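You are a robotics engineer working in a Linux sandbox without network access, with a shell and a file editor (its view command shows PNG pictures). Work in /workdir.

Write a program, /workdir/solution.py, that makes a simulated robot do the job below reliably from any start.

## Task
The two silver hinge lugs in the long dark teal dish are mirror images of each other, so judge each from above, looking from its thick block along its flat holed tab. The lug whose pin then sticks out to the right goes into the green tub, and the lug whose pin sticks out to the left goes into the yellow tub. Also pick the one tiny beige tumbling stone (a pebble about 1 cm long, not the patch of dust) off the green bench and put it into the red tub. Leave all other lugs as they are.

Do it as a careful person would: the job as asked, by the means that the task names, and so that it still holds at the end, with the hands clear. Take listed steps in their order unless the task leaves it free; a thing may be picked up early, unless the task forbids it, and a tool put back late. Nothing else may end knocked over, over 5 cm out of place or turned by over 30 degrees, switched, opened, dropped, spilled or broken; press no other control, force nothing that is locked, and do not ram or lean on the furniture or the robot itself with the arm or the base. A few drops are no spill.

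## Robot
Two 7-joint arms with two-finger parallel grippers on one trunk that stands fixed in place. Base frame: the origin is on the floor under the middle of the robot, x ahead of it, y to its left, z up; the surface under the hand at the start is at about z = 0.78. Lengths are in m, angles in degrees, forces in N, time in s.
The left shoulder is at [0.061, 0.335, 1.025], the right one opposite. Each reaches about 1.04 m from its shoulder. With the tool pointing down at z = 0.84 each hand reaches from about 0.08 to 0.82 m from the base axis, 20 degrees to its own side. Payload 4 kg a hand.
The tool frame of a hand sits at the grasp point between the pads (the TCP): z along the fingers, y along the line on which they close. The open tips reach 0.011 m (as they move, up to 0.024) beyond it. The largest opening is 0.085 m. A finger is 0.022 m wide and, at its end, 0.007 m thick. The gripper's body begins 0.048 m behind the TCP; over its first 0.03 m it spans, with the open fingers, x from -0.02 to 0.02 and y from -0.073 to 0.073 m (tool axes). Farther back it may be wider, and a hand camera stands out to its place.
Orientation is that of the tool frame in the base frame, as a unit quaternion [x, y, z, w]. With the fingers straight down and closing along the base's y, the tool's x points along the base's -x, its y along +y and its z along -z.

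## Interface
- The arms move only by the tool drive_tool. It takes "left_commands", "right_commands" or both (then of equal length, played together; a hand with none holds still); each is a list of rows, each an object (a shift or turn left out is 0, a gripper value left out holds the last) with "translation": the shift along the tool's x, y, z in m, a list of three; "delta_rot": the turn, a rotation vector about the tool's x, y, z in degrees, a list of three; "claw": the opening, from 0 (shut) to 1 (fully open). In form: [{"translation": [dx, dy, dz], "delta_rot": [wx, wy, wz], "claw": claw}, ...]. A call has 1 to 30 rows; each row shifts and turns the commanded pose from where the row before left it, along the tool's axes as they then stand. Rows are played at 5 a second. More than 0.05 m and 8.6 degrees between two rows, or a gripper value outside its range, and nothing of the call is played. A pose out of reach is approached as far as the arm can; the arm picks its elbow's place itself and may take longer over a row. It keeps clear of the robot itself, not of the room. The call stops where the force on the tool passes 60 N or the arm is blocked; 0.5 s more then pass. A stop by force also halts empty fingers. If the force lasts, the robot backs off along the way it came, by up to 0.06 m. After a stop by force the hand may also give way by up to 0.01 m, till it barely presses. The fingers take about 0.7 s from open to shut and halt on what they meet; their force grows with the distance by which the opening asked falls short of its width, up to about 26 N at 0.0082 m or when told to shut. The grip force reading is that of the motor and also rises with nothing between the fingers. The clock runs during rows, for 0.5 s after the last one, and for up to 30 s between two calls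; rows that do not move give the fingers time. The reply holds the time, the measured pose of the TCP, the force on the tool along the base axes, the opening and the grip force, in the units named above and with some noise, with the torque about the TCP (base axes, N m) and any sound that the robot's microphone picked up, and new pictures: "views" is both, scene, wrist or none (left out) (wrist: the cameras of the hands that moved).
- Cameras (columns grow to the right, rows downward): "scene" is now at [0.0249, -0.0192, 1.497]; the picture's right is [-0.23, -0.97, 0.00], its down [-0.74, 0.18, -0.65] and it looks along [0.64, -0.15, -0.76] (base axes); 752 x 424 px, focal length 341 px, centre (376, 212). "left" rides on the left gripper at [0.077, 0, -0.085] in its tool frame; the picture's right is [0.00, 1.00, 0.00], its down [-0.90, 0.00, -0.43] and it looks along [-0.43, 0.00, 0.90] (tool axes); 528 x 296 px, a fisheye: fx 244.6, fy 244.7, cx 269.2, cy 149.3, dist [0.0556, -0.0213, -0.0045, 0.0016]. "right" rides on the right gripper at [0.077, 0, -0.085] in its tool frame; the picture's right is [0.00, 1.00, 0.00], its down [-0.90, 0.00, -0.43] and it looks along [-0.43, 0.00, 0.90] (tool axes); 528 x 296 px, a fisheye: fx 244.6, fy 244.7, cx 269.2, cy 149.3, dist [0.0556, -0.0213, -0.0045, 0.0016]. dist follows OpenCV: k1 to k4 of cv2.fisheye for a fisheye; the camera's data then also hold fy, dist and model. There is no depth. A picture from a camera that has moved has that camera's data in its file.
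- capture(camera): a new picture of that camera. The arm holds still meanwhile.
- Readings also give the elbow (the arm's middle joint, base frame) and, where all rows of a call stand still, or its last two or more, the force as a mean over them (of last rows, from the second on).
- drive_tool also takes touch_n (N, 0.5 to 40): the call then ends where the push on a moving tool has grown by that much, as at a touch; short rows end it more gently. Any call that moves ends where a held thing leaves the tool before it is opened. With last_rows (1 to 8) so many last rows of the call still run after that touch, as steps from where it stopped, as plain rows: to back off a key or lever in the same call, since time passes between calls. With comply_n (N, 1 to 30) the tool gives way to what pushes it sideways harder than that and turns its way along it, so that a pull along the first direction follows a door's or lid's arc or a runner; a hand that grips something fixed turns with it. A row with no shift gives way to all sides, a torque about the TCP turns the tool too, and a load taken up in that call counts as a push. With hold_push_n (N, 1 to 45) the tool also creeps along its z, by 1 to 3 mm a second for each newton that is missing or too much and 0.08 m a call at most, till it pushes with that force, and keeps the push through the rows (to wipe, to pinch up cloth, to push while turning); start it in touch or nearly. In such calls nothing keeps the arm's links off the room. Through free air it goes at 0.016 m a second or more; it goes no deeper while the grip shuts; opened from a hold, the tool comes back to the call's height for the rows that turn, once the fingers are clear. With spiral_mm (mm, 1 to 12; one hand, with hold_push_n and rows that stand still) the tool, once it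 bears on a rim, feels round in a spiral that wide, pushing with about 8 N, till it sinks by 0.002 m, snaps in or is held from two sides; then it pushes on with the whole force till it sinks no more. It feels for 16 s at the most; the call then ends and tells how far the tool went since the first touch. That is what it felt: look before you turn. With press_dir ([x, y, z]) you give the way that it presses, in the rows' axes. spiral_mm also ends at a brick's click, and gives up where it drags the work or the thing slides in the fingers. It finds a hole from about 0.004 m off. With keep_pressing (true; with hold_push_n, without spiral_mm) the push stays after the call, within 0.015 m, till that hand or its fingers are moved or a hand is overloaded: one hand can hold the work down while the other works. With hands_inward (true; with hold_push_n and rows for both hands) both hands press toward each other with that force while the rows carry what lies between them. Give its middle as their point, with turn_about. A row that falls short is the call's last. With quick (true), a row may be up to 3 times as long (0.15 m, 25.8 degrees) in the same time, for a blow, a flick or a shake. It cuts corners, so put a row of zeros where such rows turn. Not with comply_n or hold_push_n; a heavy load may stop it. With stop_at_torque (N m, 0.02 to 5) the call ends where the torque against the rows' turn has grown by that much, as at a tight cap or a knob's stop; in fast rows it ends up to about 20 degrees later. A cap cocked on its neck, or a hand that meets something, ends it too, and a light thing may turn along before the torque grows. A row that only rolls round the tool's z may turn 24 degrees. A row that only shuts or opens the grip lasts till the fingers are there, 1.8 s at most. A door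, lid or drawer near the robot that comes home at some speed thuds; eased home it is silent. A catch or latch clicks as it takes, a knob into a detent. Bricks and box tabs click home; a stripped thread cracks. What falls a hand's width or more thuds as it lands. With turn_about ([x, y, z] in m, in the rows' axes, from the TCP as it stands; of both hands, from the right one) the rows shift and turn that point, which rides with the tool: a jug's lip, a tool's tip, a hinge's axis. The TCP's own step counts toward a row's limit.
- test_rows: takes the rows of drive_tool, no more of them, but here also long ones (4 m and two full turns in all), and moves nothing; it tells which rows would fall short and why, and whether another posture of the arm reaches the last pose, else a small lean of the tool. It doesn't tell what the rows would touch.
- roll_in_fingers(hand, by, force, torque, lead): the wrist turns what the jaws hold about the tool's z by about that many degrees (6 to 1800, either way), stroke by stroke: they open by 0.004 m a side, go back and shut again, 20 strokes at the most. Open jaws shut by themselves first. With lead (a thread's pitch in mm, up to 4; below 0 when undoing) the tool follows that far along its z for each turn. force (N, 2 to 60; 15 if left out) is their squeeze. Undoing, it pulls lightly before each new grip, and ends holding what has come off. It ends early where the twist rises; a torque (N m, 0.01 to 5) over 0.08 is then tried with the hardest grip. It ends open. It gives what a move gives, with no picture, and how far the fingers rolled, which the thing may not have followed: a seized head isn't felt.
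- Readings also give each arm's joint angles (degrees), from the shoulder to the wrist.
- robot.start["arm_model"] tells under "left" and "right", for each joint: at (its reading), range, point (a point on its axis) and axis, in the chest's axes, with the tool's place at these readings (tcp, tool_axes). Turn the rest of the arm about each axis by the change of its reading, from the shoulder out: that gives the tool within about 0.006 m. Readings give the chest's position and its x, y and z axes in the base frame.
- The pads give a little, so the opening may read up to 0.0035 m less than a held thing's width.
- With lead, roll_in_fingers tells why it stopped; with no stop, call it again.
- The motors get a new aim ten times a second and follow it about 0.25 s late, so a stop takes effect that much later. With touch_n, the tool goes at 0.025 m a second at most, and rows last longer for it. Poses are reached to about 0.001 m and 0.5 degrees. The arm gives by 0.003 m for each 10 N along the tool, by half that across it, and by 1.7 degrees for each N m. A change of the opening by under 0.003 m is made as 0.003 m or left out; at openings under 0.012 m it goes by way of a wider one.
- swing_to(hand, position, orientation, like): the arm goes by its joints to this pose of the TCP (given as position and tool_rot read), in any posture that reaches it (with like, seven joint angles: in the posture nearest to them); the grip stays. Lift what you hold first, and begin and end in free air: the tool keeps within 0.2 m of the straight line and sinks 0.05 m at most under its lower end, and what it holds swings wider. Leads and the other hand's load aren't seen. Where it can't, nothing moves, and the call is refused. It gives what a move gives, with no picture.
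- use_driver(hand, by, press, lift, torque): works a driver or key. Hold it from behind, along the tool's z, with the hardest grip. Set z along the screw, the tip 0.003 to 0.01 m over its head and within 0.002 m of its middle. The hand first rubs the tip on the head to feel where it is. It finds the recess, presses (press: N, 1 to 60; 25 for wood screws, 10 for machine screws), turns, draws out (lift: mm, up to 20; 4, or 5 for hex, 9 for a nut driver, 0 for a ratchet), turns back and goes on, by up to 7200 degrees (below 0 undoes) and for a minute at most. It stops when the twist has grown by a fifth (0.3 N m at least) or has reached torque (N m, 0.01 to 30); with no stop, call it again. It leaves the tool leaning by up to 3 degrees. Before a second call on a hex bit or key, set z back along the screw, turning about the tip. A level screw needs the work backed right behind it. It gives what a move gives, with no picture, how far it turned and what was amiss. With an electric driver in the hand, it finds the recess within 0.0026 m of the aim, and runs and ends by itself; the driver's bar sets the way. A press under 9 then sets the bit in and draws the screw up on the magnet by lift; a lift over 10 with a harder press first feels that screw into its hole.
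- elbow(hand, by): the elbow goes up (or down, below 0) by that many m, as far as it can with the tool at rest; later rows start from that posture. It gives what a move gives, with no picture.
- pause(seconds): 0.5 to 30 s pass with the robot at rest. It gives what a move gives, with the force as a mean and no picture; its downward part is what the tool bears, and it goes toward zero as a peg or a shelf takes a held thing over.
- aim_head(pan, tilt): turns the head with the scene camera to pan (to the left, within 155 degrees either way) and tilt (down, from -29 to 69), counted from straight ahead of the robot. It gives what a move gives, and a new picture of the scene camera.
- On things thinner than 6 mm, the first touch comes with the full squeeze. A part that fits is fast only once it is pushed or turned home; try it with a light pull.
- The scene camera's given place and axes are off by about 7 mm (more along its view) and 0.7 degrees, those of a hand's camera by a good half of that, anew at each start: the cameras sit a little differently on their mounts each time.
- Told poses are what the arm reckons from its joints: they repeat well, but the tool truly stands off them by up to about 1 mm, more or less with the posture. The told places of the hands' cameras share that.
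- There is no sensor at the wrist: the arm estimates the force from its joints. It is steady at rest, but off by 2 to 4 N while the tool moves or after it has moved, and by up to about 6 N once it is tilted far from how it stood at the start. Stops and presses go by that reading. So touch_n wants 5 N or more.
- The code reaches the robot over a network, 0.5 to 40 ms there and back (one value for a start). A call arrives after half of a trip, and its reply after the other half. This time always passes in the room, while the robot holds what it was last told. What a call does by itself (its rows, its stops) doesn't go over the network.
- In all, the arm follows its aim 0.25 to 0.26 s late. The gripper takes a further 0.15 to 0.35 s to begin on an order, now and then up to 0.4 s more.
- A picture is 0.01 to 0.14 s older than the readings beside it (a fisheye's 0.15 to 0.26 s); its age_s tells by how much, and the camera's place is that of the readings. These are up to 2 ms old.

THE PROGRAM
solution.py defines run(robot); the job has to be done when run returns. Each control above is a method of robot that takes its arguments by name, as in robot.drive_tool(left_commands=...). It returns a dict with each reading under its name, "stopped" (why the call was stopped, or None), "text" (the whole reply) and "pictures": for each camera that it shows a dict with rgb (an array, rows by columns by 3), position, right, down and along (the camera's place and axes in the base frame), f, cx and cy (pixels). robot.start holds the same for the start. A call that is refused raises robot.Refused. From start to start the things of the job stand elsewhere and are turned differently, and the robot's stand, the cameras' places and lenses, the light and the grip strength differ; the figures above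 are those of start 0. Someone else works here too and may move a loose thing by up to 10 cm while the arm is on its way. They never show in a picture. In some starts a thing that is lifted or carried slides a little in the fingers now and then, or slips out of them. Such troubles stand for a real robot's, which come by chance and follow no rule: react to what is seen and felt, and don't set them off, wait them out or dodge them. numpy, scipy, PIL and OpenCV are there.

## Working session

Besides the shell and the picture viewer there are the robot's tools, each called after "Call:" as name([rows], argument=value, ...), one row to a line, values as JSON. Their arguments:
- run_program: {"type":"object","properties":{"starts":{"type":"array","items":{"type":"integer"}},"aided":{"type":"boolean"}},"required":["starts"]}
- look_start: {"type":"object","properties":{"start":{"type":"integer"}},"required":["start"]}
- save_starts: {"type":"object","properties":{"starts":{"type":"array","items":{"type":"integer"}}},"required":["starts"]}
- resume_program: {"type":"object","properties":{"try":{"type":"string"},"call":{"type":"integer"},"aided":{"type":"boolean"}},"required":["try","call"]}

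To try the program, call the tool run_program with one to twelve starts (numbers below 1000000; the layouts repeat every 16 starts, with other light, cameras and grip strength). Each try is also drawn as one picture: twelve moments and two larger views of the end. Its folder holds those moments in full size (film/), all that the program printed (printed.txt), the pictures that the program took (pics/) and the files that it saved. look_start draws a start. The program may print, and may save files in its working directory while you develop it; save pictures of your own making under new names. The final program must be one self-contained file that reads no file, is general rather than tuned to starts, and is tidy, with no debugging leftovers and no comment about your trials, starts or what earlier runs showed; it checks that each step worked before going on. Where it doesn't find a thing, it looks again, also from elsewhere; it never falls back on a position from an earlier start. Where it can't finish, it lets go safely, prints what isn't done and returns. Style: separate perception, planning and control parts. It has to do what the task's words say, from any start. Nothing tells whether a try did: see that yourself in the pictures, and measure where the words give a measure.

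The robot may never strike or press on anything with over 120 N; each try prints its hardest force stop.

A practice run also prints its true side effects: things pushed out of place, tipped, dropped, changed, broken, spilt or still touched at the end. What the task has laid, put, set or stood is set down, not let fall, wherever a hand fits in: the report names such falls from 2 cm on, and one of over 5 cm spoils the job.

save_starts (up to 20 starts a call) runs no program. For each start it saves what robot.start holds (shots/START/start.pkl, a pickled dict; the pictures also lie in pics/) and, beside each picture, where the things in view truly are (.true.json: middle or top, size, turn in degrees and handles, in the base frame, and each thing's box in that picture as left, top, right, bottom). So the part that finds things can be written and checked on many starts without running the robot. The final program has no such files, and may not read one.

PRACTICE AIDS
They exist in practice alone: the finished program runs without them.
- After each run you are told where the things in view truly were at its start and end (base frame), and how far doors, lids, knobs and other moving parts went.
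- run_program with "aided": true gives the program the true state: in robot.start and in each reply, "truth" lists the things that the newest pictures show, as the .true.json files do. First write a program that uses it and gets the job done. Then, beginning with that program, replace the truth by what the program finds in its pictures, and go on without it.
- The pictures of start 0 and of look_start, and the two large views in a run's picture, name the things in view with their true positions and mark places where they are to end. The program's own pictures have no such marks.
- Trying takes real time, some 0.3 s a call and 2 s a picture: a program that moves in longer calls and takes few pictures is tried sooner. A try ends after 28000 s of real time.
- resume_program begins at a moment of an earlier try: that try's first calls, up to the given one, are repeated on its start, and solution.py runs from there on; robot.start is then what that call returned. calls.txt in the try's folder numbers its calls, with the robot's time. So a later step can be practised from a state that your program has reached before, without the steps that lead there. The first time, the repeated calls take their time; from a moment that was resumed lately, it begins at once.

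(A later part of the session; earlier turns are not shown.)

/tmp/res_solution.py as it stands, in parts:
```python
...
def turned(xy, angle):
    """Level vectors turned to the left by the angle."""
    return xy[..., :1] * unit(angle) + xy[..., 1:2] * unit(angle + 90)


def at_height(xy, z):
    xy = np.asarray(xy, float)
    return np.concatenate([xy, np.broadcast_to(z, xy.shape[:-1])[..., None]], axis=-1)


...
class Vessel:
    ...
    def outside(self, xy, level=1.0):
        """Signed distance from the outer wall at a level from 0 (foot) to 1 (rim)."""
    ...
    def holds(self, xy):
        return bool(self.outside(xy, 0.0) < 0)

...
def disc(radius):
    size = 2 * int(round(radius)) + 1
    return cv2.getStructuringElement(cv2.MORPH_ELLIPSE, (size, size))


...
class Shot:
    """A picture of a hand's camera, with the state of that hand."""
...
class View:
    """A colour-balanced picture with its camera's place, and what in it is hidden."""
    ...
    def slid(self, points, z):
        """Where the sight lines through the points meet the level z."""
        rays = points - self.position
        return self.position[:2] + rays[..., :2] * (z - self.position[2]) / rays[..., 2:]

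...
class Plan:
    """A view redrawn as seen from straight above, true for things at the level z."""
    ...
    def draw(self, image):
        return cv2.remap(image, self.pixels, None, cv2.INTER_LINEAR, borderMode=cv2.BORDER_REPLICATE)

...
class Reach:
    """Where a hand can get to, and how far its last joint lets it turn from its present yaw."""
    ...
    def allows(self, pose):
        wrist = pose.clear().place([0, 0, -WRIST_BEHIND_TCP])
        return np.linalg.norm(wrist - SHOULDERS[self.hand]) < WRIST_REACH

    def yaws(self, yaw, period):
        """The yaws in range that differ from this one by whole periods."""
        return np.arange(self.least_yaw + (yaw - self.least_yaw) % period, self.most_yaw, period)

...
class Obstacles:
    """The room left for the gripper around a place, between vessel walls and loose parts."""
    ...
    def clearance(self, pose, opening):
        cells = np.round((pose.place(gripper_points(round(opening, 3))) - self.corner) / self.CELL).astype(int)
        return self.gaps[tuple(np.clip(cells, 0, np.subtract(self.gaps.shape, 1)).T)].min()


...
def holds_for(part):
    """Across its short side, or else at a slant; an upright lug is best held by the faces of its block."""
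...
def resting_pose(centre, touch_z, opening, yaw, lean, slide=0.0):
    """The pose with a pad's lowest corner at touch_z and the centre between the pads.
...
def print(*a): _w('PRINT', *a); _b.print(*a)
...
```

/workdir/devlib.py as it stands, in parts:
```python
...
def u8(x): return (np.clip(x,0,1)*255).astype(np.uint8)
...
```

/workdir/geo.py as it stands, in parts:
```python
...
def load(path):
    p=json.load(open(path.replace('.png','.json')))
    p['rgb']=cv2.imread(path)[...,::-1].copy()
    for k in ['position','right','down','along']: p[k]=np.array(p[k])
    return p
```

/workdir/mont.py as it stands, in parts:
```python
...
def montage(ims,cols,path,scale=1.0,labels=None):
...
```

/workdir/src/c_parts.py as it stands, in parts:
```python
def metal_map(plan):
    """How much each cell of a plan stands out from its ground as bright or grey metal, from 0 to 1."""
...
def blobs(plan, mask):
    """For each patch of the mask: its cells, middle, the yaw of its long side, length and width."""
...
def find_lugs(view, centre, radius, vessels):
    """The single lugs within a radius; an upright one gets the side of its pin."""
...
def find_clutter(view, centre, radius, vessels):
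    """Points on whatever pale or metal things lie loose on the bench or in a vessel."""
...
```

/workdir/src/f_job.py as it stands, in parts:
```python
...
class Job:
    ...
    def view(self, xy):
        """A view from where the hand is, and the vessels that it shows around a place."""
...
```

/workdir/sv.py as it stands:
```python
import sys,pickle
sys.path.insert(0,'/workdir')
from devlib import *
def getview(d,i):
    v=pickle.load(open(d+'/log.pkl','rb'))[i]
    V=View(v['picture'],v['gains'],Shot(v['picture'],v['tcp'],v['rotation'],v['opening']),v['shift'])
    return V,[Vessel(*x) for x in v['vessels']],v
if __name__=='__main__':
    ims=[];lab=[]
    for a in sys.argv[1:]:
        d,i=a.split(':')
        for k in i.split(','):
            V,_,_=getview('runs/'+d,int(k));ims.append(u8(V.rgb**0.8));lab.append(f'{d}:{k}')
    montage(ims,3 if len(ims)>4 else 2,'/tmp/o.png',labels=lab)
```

```bash
cd /workdir && cat ev.py | head -60; echo ====; cat /tmp/d.py; echo; cat runs/021_start211/out.txt | cut -c1-200 | tail -40; ls runs/021_start211
```

```text
import sys,re,pickle,glob,numpy as np
sys.path.insert(0,'/workdir')
from devlib import *
for d in sorted(sum([glob.glob(f'runs/{a}*') for a in sys.argv[1:]],[])):
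    L=pickle.load(open(d+'/log.pkl','rb'));txt=open(d+'/out.txt').read()
    o=d[5:]+f' v{len(L)} cal '+' '.join(re.findall(r'calib .*\] (\S+)',txt))
    o+=' felt '+' '.join('%.1f'%(float(x)*1e3) for x in re.findall(r'felt (\S+)\n',txt))
    o+=' clear '+' '.join('%d'%(float(x)*1e3) for x in re.findall(r'plan_grasps.*clear (\S+)',txt))
    o+=' tests %d'%txt.count('  test ')
    if L[0]['truth']:
        first={};last={};verr={};ok={}
        for i,v in enumerate(L):
            T=v['truth']
            for t in T:
                n=t['name']
                if n in N.values() or 'stone' in n: first.setdefault(n,t);last[n]=t
            for name,xy,yaw,fit,doubt in v['vessels']:
                t=[t for t in T if t['name']==N[name]]
                if t and np.linalg.norm(xy-v['xy'])<0.14: verr[name]=max(verr.get(name,(0,0)),(round(np.linalg.norm(xy-t[0]['centre'][:2])*1e3),round(abs(wrapped(yaw-t[0]['yaw'],180)))))
            for part,tub in (('hinge lug','green tub'),('mirrored hinge lug','yellow tub'),('tumbling stone','red tub')):
                tb=last.get(N[tub])
                for t in T:
                    if tb and t['name']==part and t['centre'][2]<0.80 and Vessel(tub,np.array(tb['centre'][:2]),tb['yaw']).holds(np.array(t['centre'][:2])): ok[tub[0]]=t['tilt']
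        o+=f' in {ok} verr '+' '.join(f'{k[0]}{a}/{b}' for k,(a,b) in verr.items())
        o+=' stone0 %s'%(np.round(np.array(first['tumbling stone']['centre'][:2])-first['scrap tub']['centre'][:2],3) if 'tumbling stone' in first else None)
        for n in N.values():
            if n in first and np.linalg.norm(np.subtract(first[n]['centre'],last[n]['centre']))>0.002: o+=f' MOVED {n} {first[n]["centre"]}->{last[n]["centre"]}'
    print(o)
    for l in re.findall(r'PRINT (?!Done)(.*)',txt): print('     ',l)
    if 'Traceback' in txt: print(txt[txt.index('Traceback'):])
====
import sys,glob
sys.path.insert(0,'/workdir')
from sv import *
from multiprocessing import Pool
def job(d):
    out=[];L=pickle.load(open(d+'/log.pkl','rb'));done=set();last={}
    for i,v in enumerate(L):
        for t in v['truth']:
            if t['name']=='mirrored hinge lug' or (t['name']=='hinge lug' and t['centre'][1]<[x for x in v['vessels'] if x[0]=='red tub'][0][1][1]-0.23): last[t['name']]=np.array(t['centre'])
        if v['hand']!='right' or v['opening']<0.018: continue
        key=(tuple(v['tcp'].round(2)),len(v['truth']))
        if key in done: continue
        done.add(key)
        V=View(v['picture'],v['gains'],Shot(v['picture'],v['tcp'],v['rotation'],v['opening']),v['shift'])
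        for T in [Vessel(*x) for x in v['vessels'] if x[0] in('green tub','yellow tub')]:
            if np.linalg.norm(T.xy-v['xy'])>0.2: continue
            inside=[c for c in last.values() if T.holds(c[:2]) and c[2]<0.81]
            F=find_dull_patches(V,T)
            good=[f for f in F if any(np.linalg.norm(f.xy-c[:2])<0.016 for c in inside)]
            out.append((d[5:],i,T.name,len(inside),[(f.xy.round(3),round(f.length*1e3),round(f.width*1e3)) for f in F if f not in good],[round(np.linalg.norm(f.xy-inside[0][:2])*1e3) for f in good],T.doubt))
    return out
ds=[d[9:] for d in sorted(glob.glob('/workdir/runs/01[56]*')+glob.glob('/workdir/runs/02[01]*'))]
with Pool(2) as p: R=sum(p.map(job,ds),[])
pickle.dump(R,open('/tmp/R.pkl','wb'))
print('views',len(R),'false',sum(bool(r[4]) for r in R),'with lug',sum(r[3]>0 for r in R),'found',sum(bool(r[5]) for r in R),'err',np.percentile(sum([r[5] for r in R],[]),[50,90,100]))
for r in [r for r in R if r[4]][:15]: print(r)
for d,i,c,tub in pickle.load(open('/tmp/cases.pkl','rb')):
    V,ves,v=getview('runs/'+d,i);T=[x for x in ves if x.name==tub][0]
    print(d[-3:],i,[(round(np.linalg.norm(f.xy-c)*1e3),round(f.length*1e3),round(f.width*1e3)) for f in find_dull_patches(V,T)],end='; ')

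VIEW 15 [ 0.763 -0.303] yaw -55 lean 6 yel (0.762 -0.304) 53 f0.92 d4
   found lug (0.8060 -0.2827 0.784) yaw 177 27x16 s0.62 None
  drive r 12 None t 88.9 [0.4201, -0.4221, 1.0487] w 0.022 F [0.4, 0.3, -1.5] j7 139.3  
  drive r 3 None t 90.0 [0.4203, -0.4199, 1.0497] w 0.022 F [0.6, -1.5, -1.8] j7 138.5  
  drive l 9 None t 92.4 [0.599, 0.2171, 0.9895] w 0.0851 F [0.8, 0.2, -0.1] j7 146.5  
  drive l 1 None t 93.7 [0.5989, 0.2171, 0.9895] w 0.0224 F [0.9, 0.1, 0.2] j7 146.5  
VIEW 16 [0.574 0.217] yaw 0 lean 0 red (0.574 0.221) 90 f0.82 d5
  drive l 3 None t 95.2 [0.5997, 0.2208, 0.9903] w 0.0224 F [1.2, 0.0, -0.4] j7 146.9  
VIEW 17 [0.574 0.221] yaw 0 lean 0 red (0.574 0.220) 90 f0.82 d5
   found stone (0.5634 0.3891 0.780) yaw 139 10x9 s1.00 None
  drive l 7 None t 97.5 [0.5882, 0.3893, 0.8846] w 0.0224 F [1.0, -1.5, -0.2] j7 158.8  
VIEW 18 [0.563 0.389] yaw 0 lean 0 red (0.574 0.221) 91 f0.88 d13
   found stone (0.5634 0.3897 0.780) yaw 155 10x8 s1.00 None
   plan_grasps 501 best [0.5634 0.3897 0.8041] yaw 20 [0. 0.] open 0.022 cost 0.77 clear 0.012
  drive l 5 None t 99.5 [0.5636, 0.3896, 0.8856] w 0.0224 F [0.9, -0.2, 1.0] j7 141.1  
  drive l 16 9 t 103.3 [0.5634, 0.3889, 0.8096] w 0.0224 F [0.8, -0.2, 0.3] j7 137.4  
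  drive l 13 5 t 105.8 [0.5632, 0.3901, 0.804] w 0.0224 F [1.2, 0.2, 0.1] j7 137.2 stopped in row 10 (left hand): the force on the tool changed by as much as  
   felt -0.0001
  drive l 3 None t 107.0 [0.5633, 0.39, 0.805] w 0.0224 F [0.1, 0.3, -0.4] j7 137.2  
  drive l 1 None t 108.1 [0.5632, 0.3901, 0.805] w 0.0076 F [0.1, 0.6, -1.3] j7 137.3  
  drive l 6 None t 109.9 [0.5626, 0.3902, 0.8856] w 0.0076 F [1.6, -0.6, -0.3] j7 141.2  
   plan_set_downs 96 best [0.5741 0.2199 0.8082] yaw 20 [ 0. -0.]
  drive l 11 None t 112.8 [0.5735, 0.2203, 0.884] w 0.0076 F [0.8, -0.6, 0.0] j7 123.8  
VIEW 19 [0.574 0.22 ] yaw 20 lean 0 red (0.571 0.218) 91 f0.88 d5
   plan_set_downs 99 best [0.5712 0.2183 0.8082] yaw 5 [ 0. -0.]
  drive l 5 None t 114.7 [0.5718, 0.2179, 0.8852] w 0.0076 F [1.1, 1.4, 0.0] j7 136.1  
  drive l 14 9 t 118.0 [0.5713, 0.2182, 0.8202] w 0.0076 F [0.6, 0.4, -1.6] j7 133.5  
  drive l 20 5 t 121.6 [0.5709, 0.2178, 0.8089] w 0.0076 F [0.6, -0.6, -0.4] j7 132.4 stopped in row 15 (left hand): the force on the tool changed by as much as  
   felt 0.0007
  drive l 3 None t 122.7 [0.571, 0.2177, 0.8089] w 0.0076 F [0.7, -1.0, -0.8] j7 132.4  
  drive l 1 None t 123.7 [0.571, 0.2177, 0.8089] w 0.0182 F [0.6, -0.9, -0.9] j7 132.4  
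  drive l 6 None t 125.4 [0.5718, 0.2178, 0.8854] w 0.0182 F [1.0, -0.7, -0.5] j7 136.2  
  drive l 3 None t 126.6 [0.5958, 0.2205, 0.8848] w 0.0182 F [0.7, -0.2, -0.2] j7 138.9  
  drive l 1 None t 127.8 [0.5958, 0.2205, 0.8848] w 0.0224 F [0.6, -0.1, -0.2] j7 138.9  
VIEW 20 [0.571 0.218] yaw 5 lean 1 red (0.572 0.220) 90 f0.87 d4
   found stone (0.5716 0.2180 0.784) yaw -177 8x6 s1.00 None
  drive l 10 None t 130.6 [0.4198, 0.4203, 1.0494] w 0.0224 F [0.6, -1.2, -0.3] j7 168.8  
PRINT Done: the lug with its pin to the right into the green tub
PRINT Done: the lug with its pin to the left into the yellow tub
PRINT Done: the stone into the red tub
calls.txt
film
film.png
log.pkl
out.txt
pics
printed.txt
solution.py
```

```bash
cd /workdir && python sv.py 021_start211:10,11,12,15 && grep -n -A14 "VIEW 9 " runs/021_start211/out.txt | cut -c1-190 | head -50; sed -n 55,62p runs/021_start211/calls.txt | cut -c1-160
```

```text
47:VIEW 9 [ 0.608 -0.273] yaw -0 lean 0 dis (0.608 -0.242) 90 f0.91 d4 | gre (0.766 -0.081) 89 f0.42 d52
48-   found lug (0.6088 -0.2718 0.784) yaw -92 28x21 s0.97 left
49-   plan_grasps 62 best [ 0.6088 -0.2718  0.8111] yaw -2 [0. 0.] open 0.022 cost 0.16 clear 0.013
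50-  drive r 3 None t 58.0 [0.6086, -0.272, 0.8846] w 0.0213 F [1.0, -0.5, -1.2] j7 148.1  
51-  drive r 14 9 t 61.3 [0.6085, -0.2713, 0.8168] w 0.0213 F [-0.5, -1.6, 0.7] j7 145.3  
52-  drive r 13 5 t 64.1 [0.6091, -0.2716, 0.8108] w 0.0213 F [1.3, -0.2, 0.5] j7 145.3 stopped in row 11 (right hand): the force on the tool changed by as much as 
53-   felt -0.0003
54-  drive r 3 None t 65.3 [0.609, -0.2713, 0.8119] w 0.0213 F [1.3, -0.3, -0.2] j7 145.4  
55-  drive r 1 None t 66.4 [0.6092, -0.2711, 0.8119] w 0.0099 F [0.3, -0.8, 1.5] j7 145.4  
56-  drive r 6 None t 68.1 [0.6094, -0.2715, 0.8851] w 0.0099 F [1.2, -1.3, -2.1] j7 148.4  
57-   plan_set_downs 80 best [ 0.7593 -0.3058  0.8099] yaw -32 [6. 0.]
58-  drive r 10 None t 70.2 [0.7359, -0.2996, 0.8842] w 0.0 F [-0.5, -1.8, -0.5] j7 136.0 stopped in row 7 (right hand): the held thing left the tool; the commanded  
59-PRINT the lug with its pin to the left: it slipped out of the fingers
60-  drive r 5 None t 71.8 [0.7262, -0.3081, 0.9902] w 0.0 F [-0.7, -0.7, -0.3] j7 149.0  
61-  drive r 1 None t 73.0 [0.7262, -0.3081, 0.9902] w 0.022 F [-0.7, -0.7, -0.4] j7 149.0  
55 66.4 s drive_tool
56 68.1 s drive_tool
57 68.3 s test_rows
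58 70.2 s drive_tool
59 70.3 s test_rows
60 71.8 s drive_tool
61 73.0 s drive_tool
62 73.0 s capture
```

View /tmp/o.png

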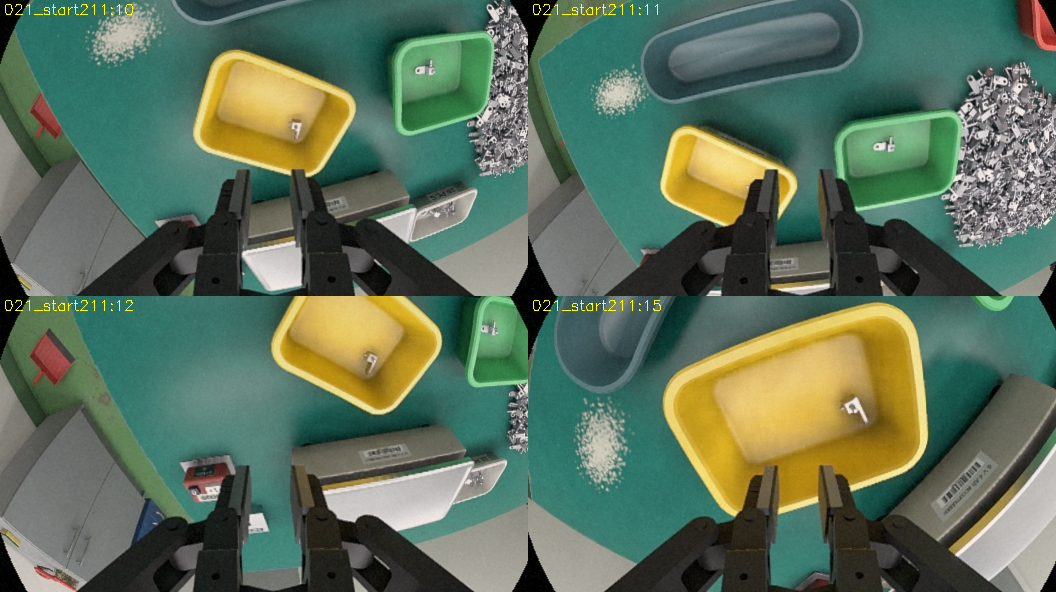

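```bash
cd /workdir && grep -n -A3 "VIEW 1[0-5] " runs/021_start211/out.txt | grep -v drive | cut -c1-170; cat > /tmp/g.py <<'E'
import sys
sys.path.insert(0,'/workdir')
from sv import *
V,ves,v=getview('runs/021_start211',14)
print([ (t['name'],t['centre'],t['size'],t['yaw'],t.get('tilt')) for t in v['truth'] if t['name'] in('mirrored hinge lug','mirror tub')])
T=[x for x in ves if x.name=='yellow tub'][0];print(T)
P=find_lugs(V,T.xy,0.08,ves)[0];print(P)
print('local',turned(P.outline-T.xy,-T.yaw).round(3))
cl=find_clutter(V,P.xy,0.12,ves);cl=cl[np.linalg.norm(cl-P.middle,axis=1)>P.length/2+0.007];print(len(cl))
O=Obstacles(P.xy,ves,cl)
R=Reach('right',0,-170,170)
out=[]
leans=[(a,b) for a in range(-28,29,7) for b in (-16,-8,0,8,16)]
for h in holds_for(P):
  for yaw,lean,sl in product(R.yaws(h.closing_yaw+90,180),leans,(0,-.004,.004,-.0075,.0075)):
    pose,d=resting_pose(h.centre,h.touch_z,h.opening,yaw,turned(np.array(lean,float),yaw),sl)
    out.append((O.clearance(pose,h.opening),R.allows(pose),round(d,4),round(yaw),lean,sl,round(h.opening,3)))
out.sort(key=lambda o:-o[0])
print(out[:5]);print([o for o in out if o[1] and o[2]>0][:5])
E
python /tmp/g.py
```

```text
62:VIEW 10 [ 0.736 -0.3  ] yaw -15 lean 9 gre (0.766 -0.082) 92 f0.88 d11 | yel (0.760 -0.305) 54 f0.89 d5
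63-   found 
65:VIEW 11 [ 0.661 -0.193] yaw -10 lean 0 dis (0.609 -0.242) 90 f0.94 d3 | gre (0.767 -0.081) 92 f0.89 d7 | yel (0.765 -0.307) 52 f0.83 d9
66-   found 
68:VIEW 12 [ 0.81  -0.406] yaw -10 lean 15 yel (0.764 -0.308) 54 f0.91 d5
69-   found 
71:VIEW 13 [ 0.842 -0.225] yaw -55 lean 18 dis (0.610 -0.244) 90 f0.79 d9 | yel (0.763 -0.303) 53 f0.88 d5
72-   found lug (0.6235 -0.4059 0.780) yaw 166 36x20 s0.57 None | lug (0.8050 -0.2830 0.784) yaw 176 27x14 s0.67 None
74:VIEW 14 [ 0.805 -0.283] yaw -55 lean 12 yel (0.763 -0.303) 53 f0.92 d4
75-   found lug (0.8060 -0.2830 0.784) yaw 178 27x16 s0.67 None
76-   plan_grasps 0
78:VIEW 15 [ 0.763 -0.303] yaw -55 lean 6 yel (0.762 -0.304) 53 f0.92 d4
79-   found lug (0.8060 -0.2827 0.784) yaw 177 27x16 s0.62 None
[('mirrored hinge lug', [0.806, -0.286, 0.794], [0.028, 0.021, 0.016], -25.0, 90), ('mirror tub', [0.766, -0.304, 0.807], [0.164, 0.124, 0.055], -127.0, 0)]
Vessel(name='yellow tub', xy=array([ 0.76302769, -0.30292863]), yaw=np.float64(52.55437334443764), fit=0.9225819827426816, doubt=np.float64(0.004364183436267084))
Part(kind='lug', xy=array([ 0.80634727, -0.28308591]), z=0.784, yaw=np.float64(176.9361282073724), length=np.float64(0.026712635475663014), width=np.float64(0.01626505889262627), score=0.6717640287974745, pin=None)
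local [[ 0.056 -0.029]
 [ 0.043 -0.038]
 [ 0.041 -0.007]
 [ 0.028 -0.016]]
33
[(np.float64(0.0066332495807108005), np.True_, np.float64(-0.0058), -3, (28, 8), -0.0075, np.float64(0.022)), (np.float64(0.0066332495807108), np.True_, np.float64(-0.0087), -3, (28, 16), -0.0075, np.float64(0.022)), (np.float64(0.006), np.True_, np.float64(-0.0097), -3, (28, 16), -0.0075, np.float64(0.028)), (np.float64(0.006), np.True_, np.float64(-0.0097), -18, (28, 16), -0.0075, np.float64(0.029)), (np.float64(0.006), np.True_, np.float64(-0.0097), 162, (-28, -16), 0.0075, np.float64(0.029))]
[(np.float64(0.0), np.True_, np.float64(0.0005), -3, (14, -8), 0, np.float64(0.028)), (np.float64(0.0), np.True_, np.float64(0.0015), -3, (14, -8), 0.004, np.float64(0.028)), (np.float64(0.0), np.True_, np.float64(0.0034), -3, (14, 0), 0, np.float64(0.028)), (np.float64(0.0), np.True_, np.float64(0.0024), -3, (14, 0), -0.004, np.float64(0.028)), (np.float64(0.0), np.True_, np.float64(0.0044), -3, (14, 0), 0.004, np.float64(0.028))]
```

```bash
cd /workdir && cat > /tmp/h.py <<'E'
import sys
sys.path.insert(0,'/workdir')
from sv import *
C=pickle.load(open('/tmp/cases.pkl','rb'));print([(d,i,t) for d,i,c,t in C])
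ims=[];lab=[]
sel=C[::max(1,len(C)//6)][:6]+[('021_start211',10,np.array([.806,-.286]),'yellow tub'),('021_start211',12,np.array([.806,-.286]),'yellow tub')]
for d,i,c,tub in sel:
    V,ves,v=getview('runs/'+d,i);T=[x for x in ves if x.name==tub][0]
    plan=Plan(V,T.xy,0.085,T.floor_z+0.005,0.0007)
    rgb=plan.draw(V.rgb);m=metal_map(plan)
    s=cv2.GaussianBlur(rgb,(0,0),0.0005/plan.cell);k=disc(0.004/plan.cell)
    busy=(cv2.morphologyEx(s,cv2.MORPH_CLOSE,k)-cv2.morphologyEx(s,cv2.MORPH_OPEN,k))
    busy=busy.max(axis=2)/(cv2.morphologyEx(s.max(axis=2),cv2.MORPH_CLOSE,k)+0.02)
    ims+=[u8(rgb),u8(np.dstack([m]*3)),u8(np.dstack([busy*2]*3))];lab+=[f'{d[-3:]}:{i}','metal','busy']
montage(ims,6,'/tmp/o.png',labels=lab)
E
python /tmp/h.py
```

```text
[('015_start32', 19, 'yellow tub'), ('015_start32', 24, 'yellow tub'), ('015_start35', 49, 'yellow tub'), ('015_start35', 53, 'yellow tub'), ('015_start35', 54, 'yellow tub'), ('015_start35', 55, 'yellow tub'), ('016_start58', 14, 'yellow tub'), ('016_start58', 15, 'yellow tub'), ('016_start58', 20, 'yellow tub'), ('016_start58', 26, 'yellow tub'), ('016_start62', 13, 'yellow tub'), ('016_start62', 14, 'yellow tub'), ('020_start70', 13, 'yellow tub'), ('020_start70', 14, 'yellow tub'), ('020_start70', 15, 'yellow tub'), ('021_start211', 13, 'yellow tub'), ('021_start211', 14, 'yellow tub')]
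```

View /tmp/o.png

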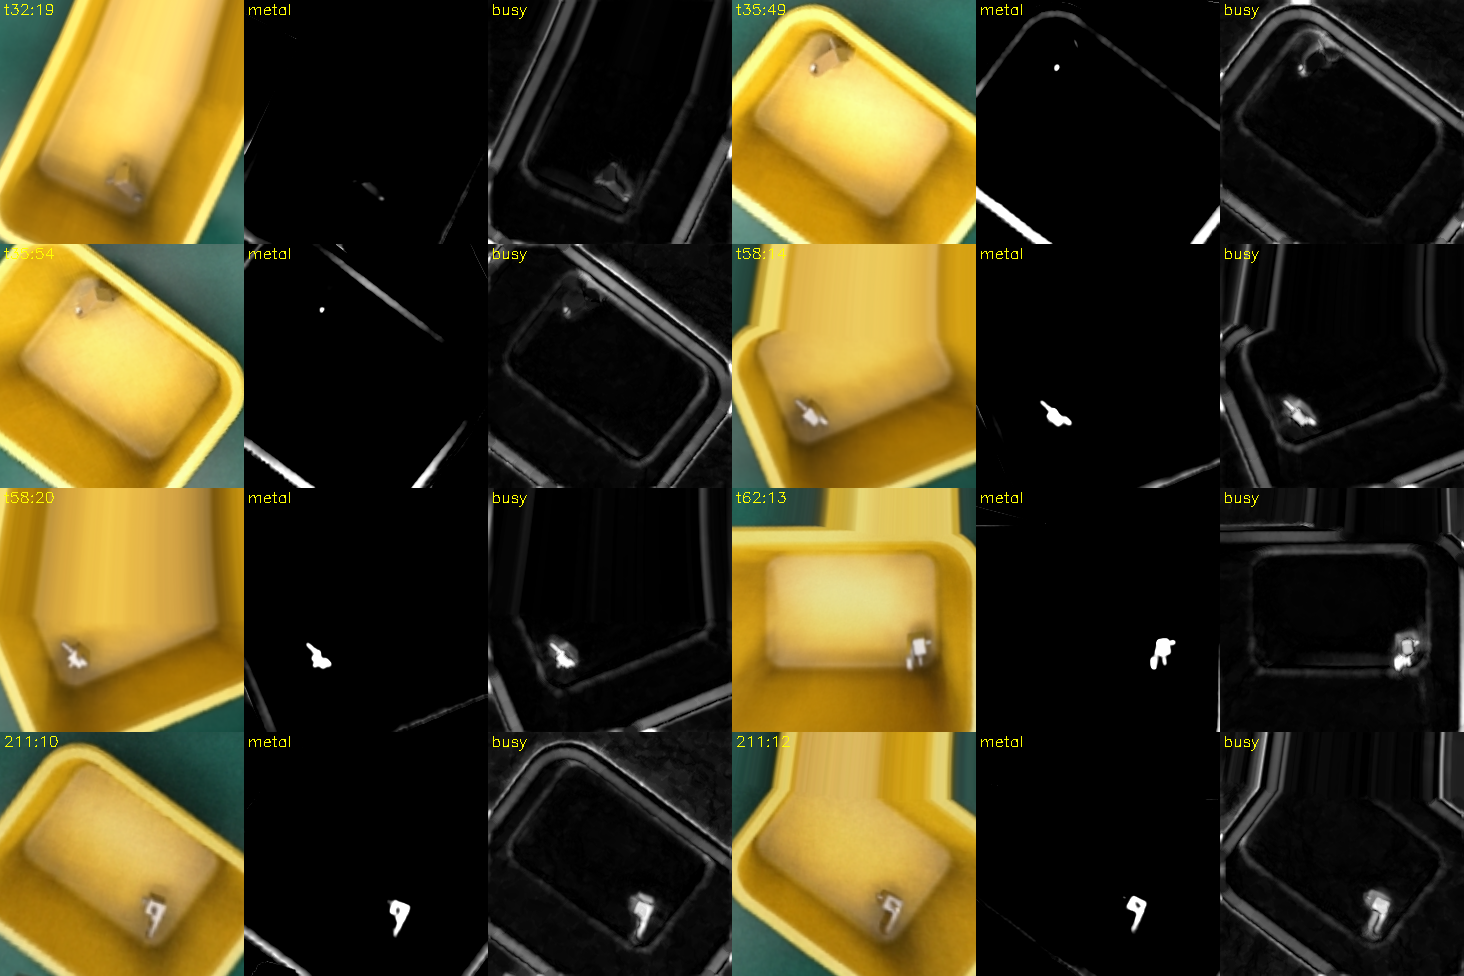

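```bash
cd /workdir && cat > /tmp/d2.py <<'E'
import sys,glob
sys.path.insert(0,'/workdir')
from sv import *
from multiprocessing import Pool
def patches(view,tub):
    plan = Plan(view, tub.xy, 0.1, tub.floor_z + 0.005, 0.001)
    rgb=plan.draw(view.rgb)
    chroma = cv2.GaussianBlur(np.ptp(rgb, axis=2), (0, 0), 0.0015 / plan.cell)
    top=cv2.morphologyEx(chroma, cv2.MORPH_CLOSE, disc(0.018 / plan.cell)) + 0.01
    dullness = 1 - chroma / top
    s=cv2.GaussianBlur(rgb,(0,0),0.7);k=disc(4)
    busy=(cv2.morphologyEx(s,cv2.MORPH_CLOSE,k)-cv2.morphologyEx(s,cv2.MORPH_OPEN,k)).max(axis=2)/(cv2.morphologyEx(s.max(axis=2),cv2.MORPH_CLOSE,k)+0.02)
    at_rim = view.slid(at_height(plan.xy, plan.z), tub.rim_z)
    floor = (tub.outside(plan.xy, 0.0) < 0.002) & (tub.outside(at_rim) < -0.014)
    floor &= ndimage.binary_erosion(plan.visible, iterations=4)
    return [(xy,length,width,cells.sum(),np.percentile(dullness[cells],80),np.percentile(busy[cells],80),np.percentile(busy[cells],95))
            for cells, xy, yaw, length, width in blobs(plan, floor & (dullness > 0.25))
            if cells.sum() * plan.cell ** 2 > 100e-6 and length < 0.045 and width > 0.010]
def job(d):
    out=[];L=pickle.load(open(d+'/log.pkl','rb'));done=set();last={}
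    for i,v in enumerate(L):
        for t in v['truth']:
            if t['name']=='mirrored hinge lug' or (t['name']=='hinge lug' and t['centre'][1]<[x for x in v['vessels'] if x[0]=='red tub'][0][1][1]-0.23): last[t['name']]=np.array(t['centre'])
        if v['hand']!='right' or v['opening']<0.018: continue
        key=(tuple(v['tcp'].round(2)),len(v['truth']))
        if key in done: continue
        done.add(key)
        V=View(v['picture'],v['gains'],Shot(v['picture'],v['tcp'],v['rotation'],v['opening']),v['shift'])
        for T in [Vessel(*x) for x in v['vessels'] if x[0] in('green tub','yellow tub')]:
            if np.linalg.norm(T.xy-v['xy'])>0.2: continue
            inside=[c for c in last.values() if T.holds(c[:2]) and c[2]<0.81]
            for f in patches(V,T):
                out.append((d[5:],i,T.name,len(inside),any(np.linalg.norm(f[0]-c[:2])<0.016 for c in inside),T.doubt,*f))
    return out
ds=[d[9:] for d in sorted(glob.glob('/workdir/runs/01[56]*')+glob.glob('/workdir/runs/02[01]*'))]
with Pool(2) as p: R=sum(p.map(job,ds),[])
pickle.dump(R,open('/tmp/R.pkl','wb'))
for name in('green tub','yellow tub'):
  for good in (True,False):
    A=np.array([r[9:] for r in R if r[4]==good and r[2]==name]);print(name,good,len(A))
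    if len(A): print(np.percentile(A,[0,2,10,50,90,98,100],axis=0).T.round(2))
E
time python /tmp/d2.py
```

```text
green tub True 73
[[3.7300e+02 4.0568e+02 4.9340e+02 5.9700e+02 6.8120e+02 7.1080e+02
  7.4800e+02]
 [6.5000e-01 6.7000e-01 7.5000e-01 8.2000e-01 9.0000e-01 9.1000e-01
  9.2000e-01]
 [1.7000e-01 1.7000e-01 1.9000e-01 3.3000e-01 4.8000e-01 5.4000e-01
  5.4000e-01]
 [2.4000e-01 2.5000e-01 2.8000e-01 4.3000e-01 6.0000e-01 6.2000e-01
  6.2000e-01]]
green tub False 373
[[1.0500e+02 1.2888e+02 1.6720e+02 2.9100e+02 5.0140e+02 6.1980e+02
  6.9200e+02]
 [2.8000e-01 2.8000e-01 3.0000e-01 3.3000e-01 3.6000e-01 3.8000e-01
  4.1000e-01]
 [0.0000e+00 0.0000e+00 1.0000e-02 3.0000e-02 6.0000e-02 7.0000e-02
  9.0000e-02]
 [1.0000e-02 1.0000e-02 1.0000e-02 7.0000e-02 1.0000e-01 1.2000e-01
  1.4000e-01]]
yellow tub True 104
[[1.0600e+02 1.2856e+02 2.8110e+02 5.0700e+02 7.9920e+02 8.7098e+02
  8.7400e+02]
 [3.2000e-01 3.6000e-01 4.0000e-01 5.5000e-01 8.5000e-01 8.9000e-01
  9.1000e-01]
 [6.0000e-02 9.0000e-02 1.1000e-01 2.3000e-01 3.8000e-01 4.5000e-01
  5.2000e-01]
 [9.0000e-02 1.4000e-01 1.9000e-01 3.9000e-01 5.3000e-01 5.9000e-01
  6.5000e-01]]
yellow tub False 210
[[1.0100e+02 1.1018e+02 1.2700e+02 2.1050e+02 3.4460e+02 4.6182e+02
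  6.6200e+02]
 [2.7000e-01 2.8000e-01 2.9000e-01 3.1000e-01 3.5000e-01 3.7000e-01
  7.1000e-01]
 [1.0000e-02 1.0000e-02 1.0000e-02 4.0000e-02 8.0000e-02 1.1000e-01
  3.0000e-01]
 [1.0000e-02 1.0000e-02 3.0000e-02 8.0000e-02 1.1000e-01 1.6000e-01
  4.0000e-01]]
real	0m13.796s
user	0m25.051s
sys	0m0.932s
```

```bash
cd /workdir && python - <<'E'
import pickle,numpy as np
R=pickle.load(open('/tmp/R.pkl','rb'))
f=lambda r:(r[0],r[1],r[2][:3],r[3],round(r[5]*1e3),r[6].round(3).tolist(),int(r[9]),*[round(float(x),2) for x in r[10:]])
print('false'); [print(f(r)) for r in R if not r[4] and r[10]*r[12]>0.045]
print('weak true'); [print(f(r)) for r in R if r[4] and r[10]*r[12]<0.08]
E
```

```text
false
('015_start35', 93, 'yel', 1, 6, [0.822, -0.288], 214, 0.35, 0.11, 0.14)
('015_start47', 15, 'yel', 1, 4, [0.845, -0.42], 419, 0.37, 0.11, 0.19)
('016_start48', 16, 'yel', 1, 4, [0.828, -0.369], 532, 0.44, 0.08, 0.17)
('016_start58', 16, 'yel', 1, 5, [0.794, -0.315], 258, 0.3, 0.14, 0.18)
('016_start58', 26, 'yel', 1, 4, [0.791, -0.306], 191, 0.33, 0.16, 0.19)
('016_start62', 13, 'yel', 0, 5, [0.799, -0.259], 662, 0.71, 0.3, 0.4)
('020_start65', 0, 'gre', 0, 7, [0.801, -0.184], 672, 0.36, 0.09, 0.14)
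('020_start73', 12, 'gre', 0, 10, [0.751, -0.093], 564, 0.37, 0.08, 0.14)
('020_start77', 80, 'gre', 0, 8, [0.793, -0.135], 495, 0.36, 0.06, 0.12)
('020_start79', 15, 'yel', 1, 4, [0.844, -0.424], 462, 0.38, 0.09, 0.15)
('021_start202', 0, 'gre', 0, 9, [0.799, -0.183], 479, 0.33, 0.08, 0.14)
('021_start203', 11, 'yel', 1, 4, [0.83, -0.333], 499, 0.42, 0.08, 0.14)
('021_start207', 13, 'yel', 1, 8, [0.844, -0.416], 334, 0.37, 0.07, 0.13)
weak true
('015_start32', 12, 'yel', 1, 5, [0.812, -0.369], 153, 0.46, 0.12, 0.14)
('015_start32', 16, 'yel', 1, 8, [0.817, -0.37], 583, 0.39, 0.11, 0.17)
('015_start32', 19, 'yel', 1, 4, [0.821, -0.369], 724, 0.46, 0.11, 0.17)
('015_start32', 22, 'yel', 1, 5, [0.814, -0.372], 419, 0.4, 0.08, 0.12)
('015_start32', 23, 'yel', 1, 8, [0.815, -0.367], 458, 0.38, 0.1, 0.14)
('015_start32', 28, 'yel', 1, 8, [0.812, -0.368], 438, 0.4, 0.13, 0.18)
('015_start32', 29, 'yel', 1, 6, [0.814, -0.369], 472, 0.42, 0.14, 0.19)
('015_start32', 36, 'yel', 1, 4, [0.823, -0.368], 713, 0.49, 0.1, 0.14)
('015_start32', 40, 'yel', 1, 8, [0.818, -0.369], 454, 0.4, 0.1, 0.18)
('015_start35', 54, 'yel', 1, 5, [0.711, -0.319], 230, 0.35, 0.06, 0.09)
('015_start35', 66, 'yel', 1, 5, [0.715, -0.323], 127, 0.32, 0.12, 0.15)
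```

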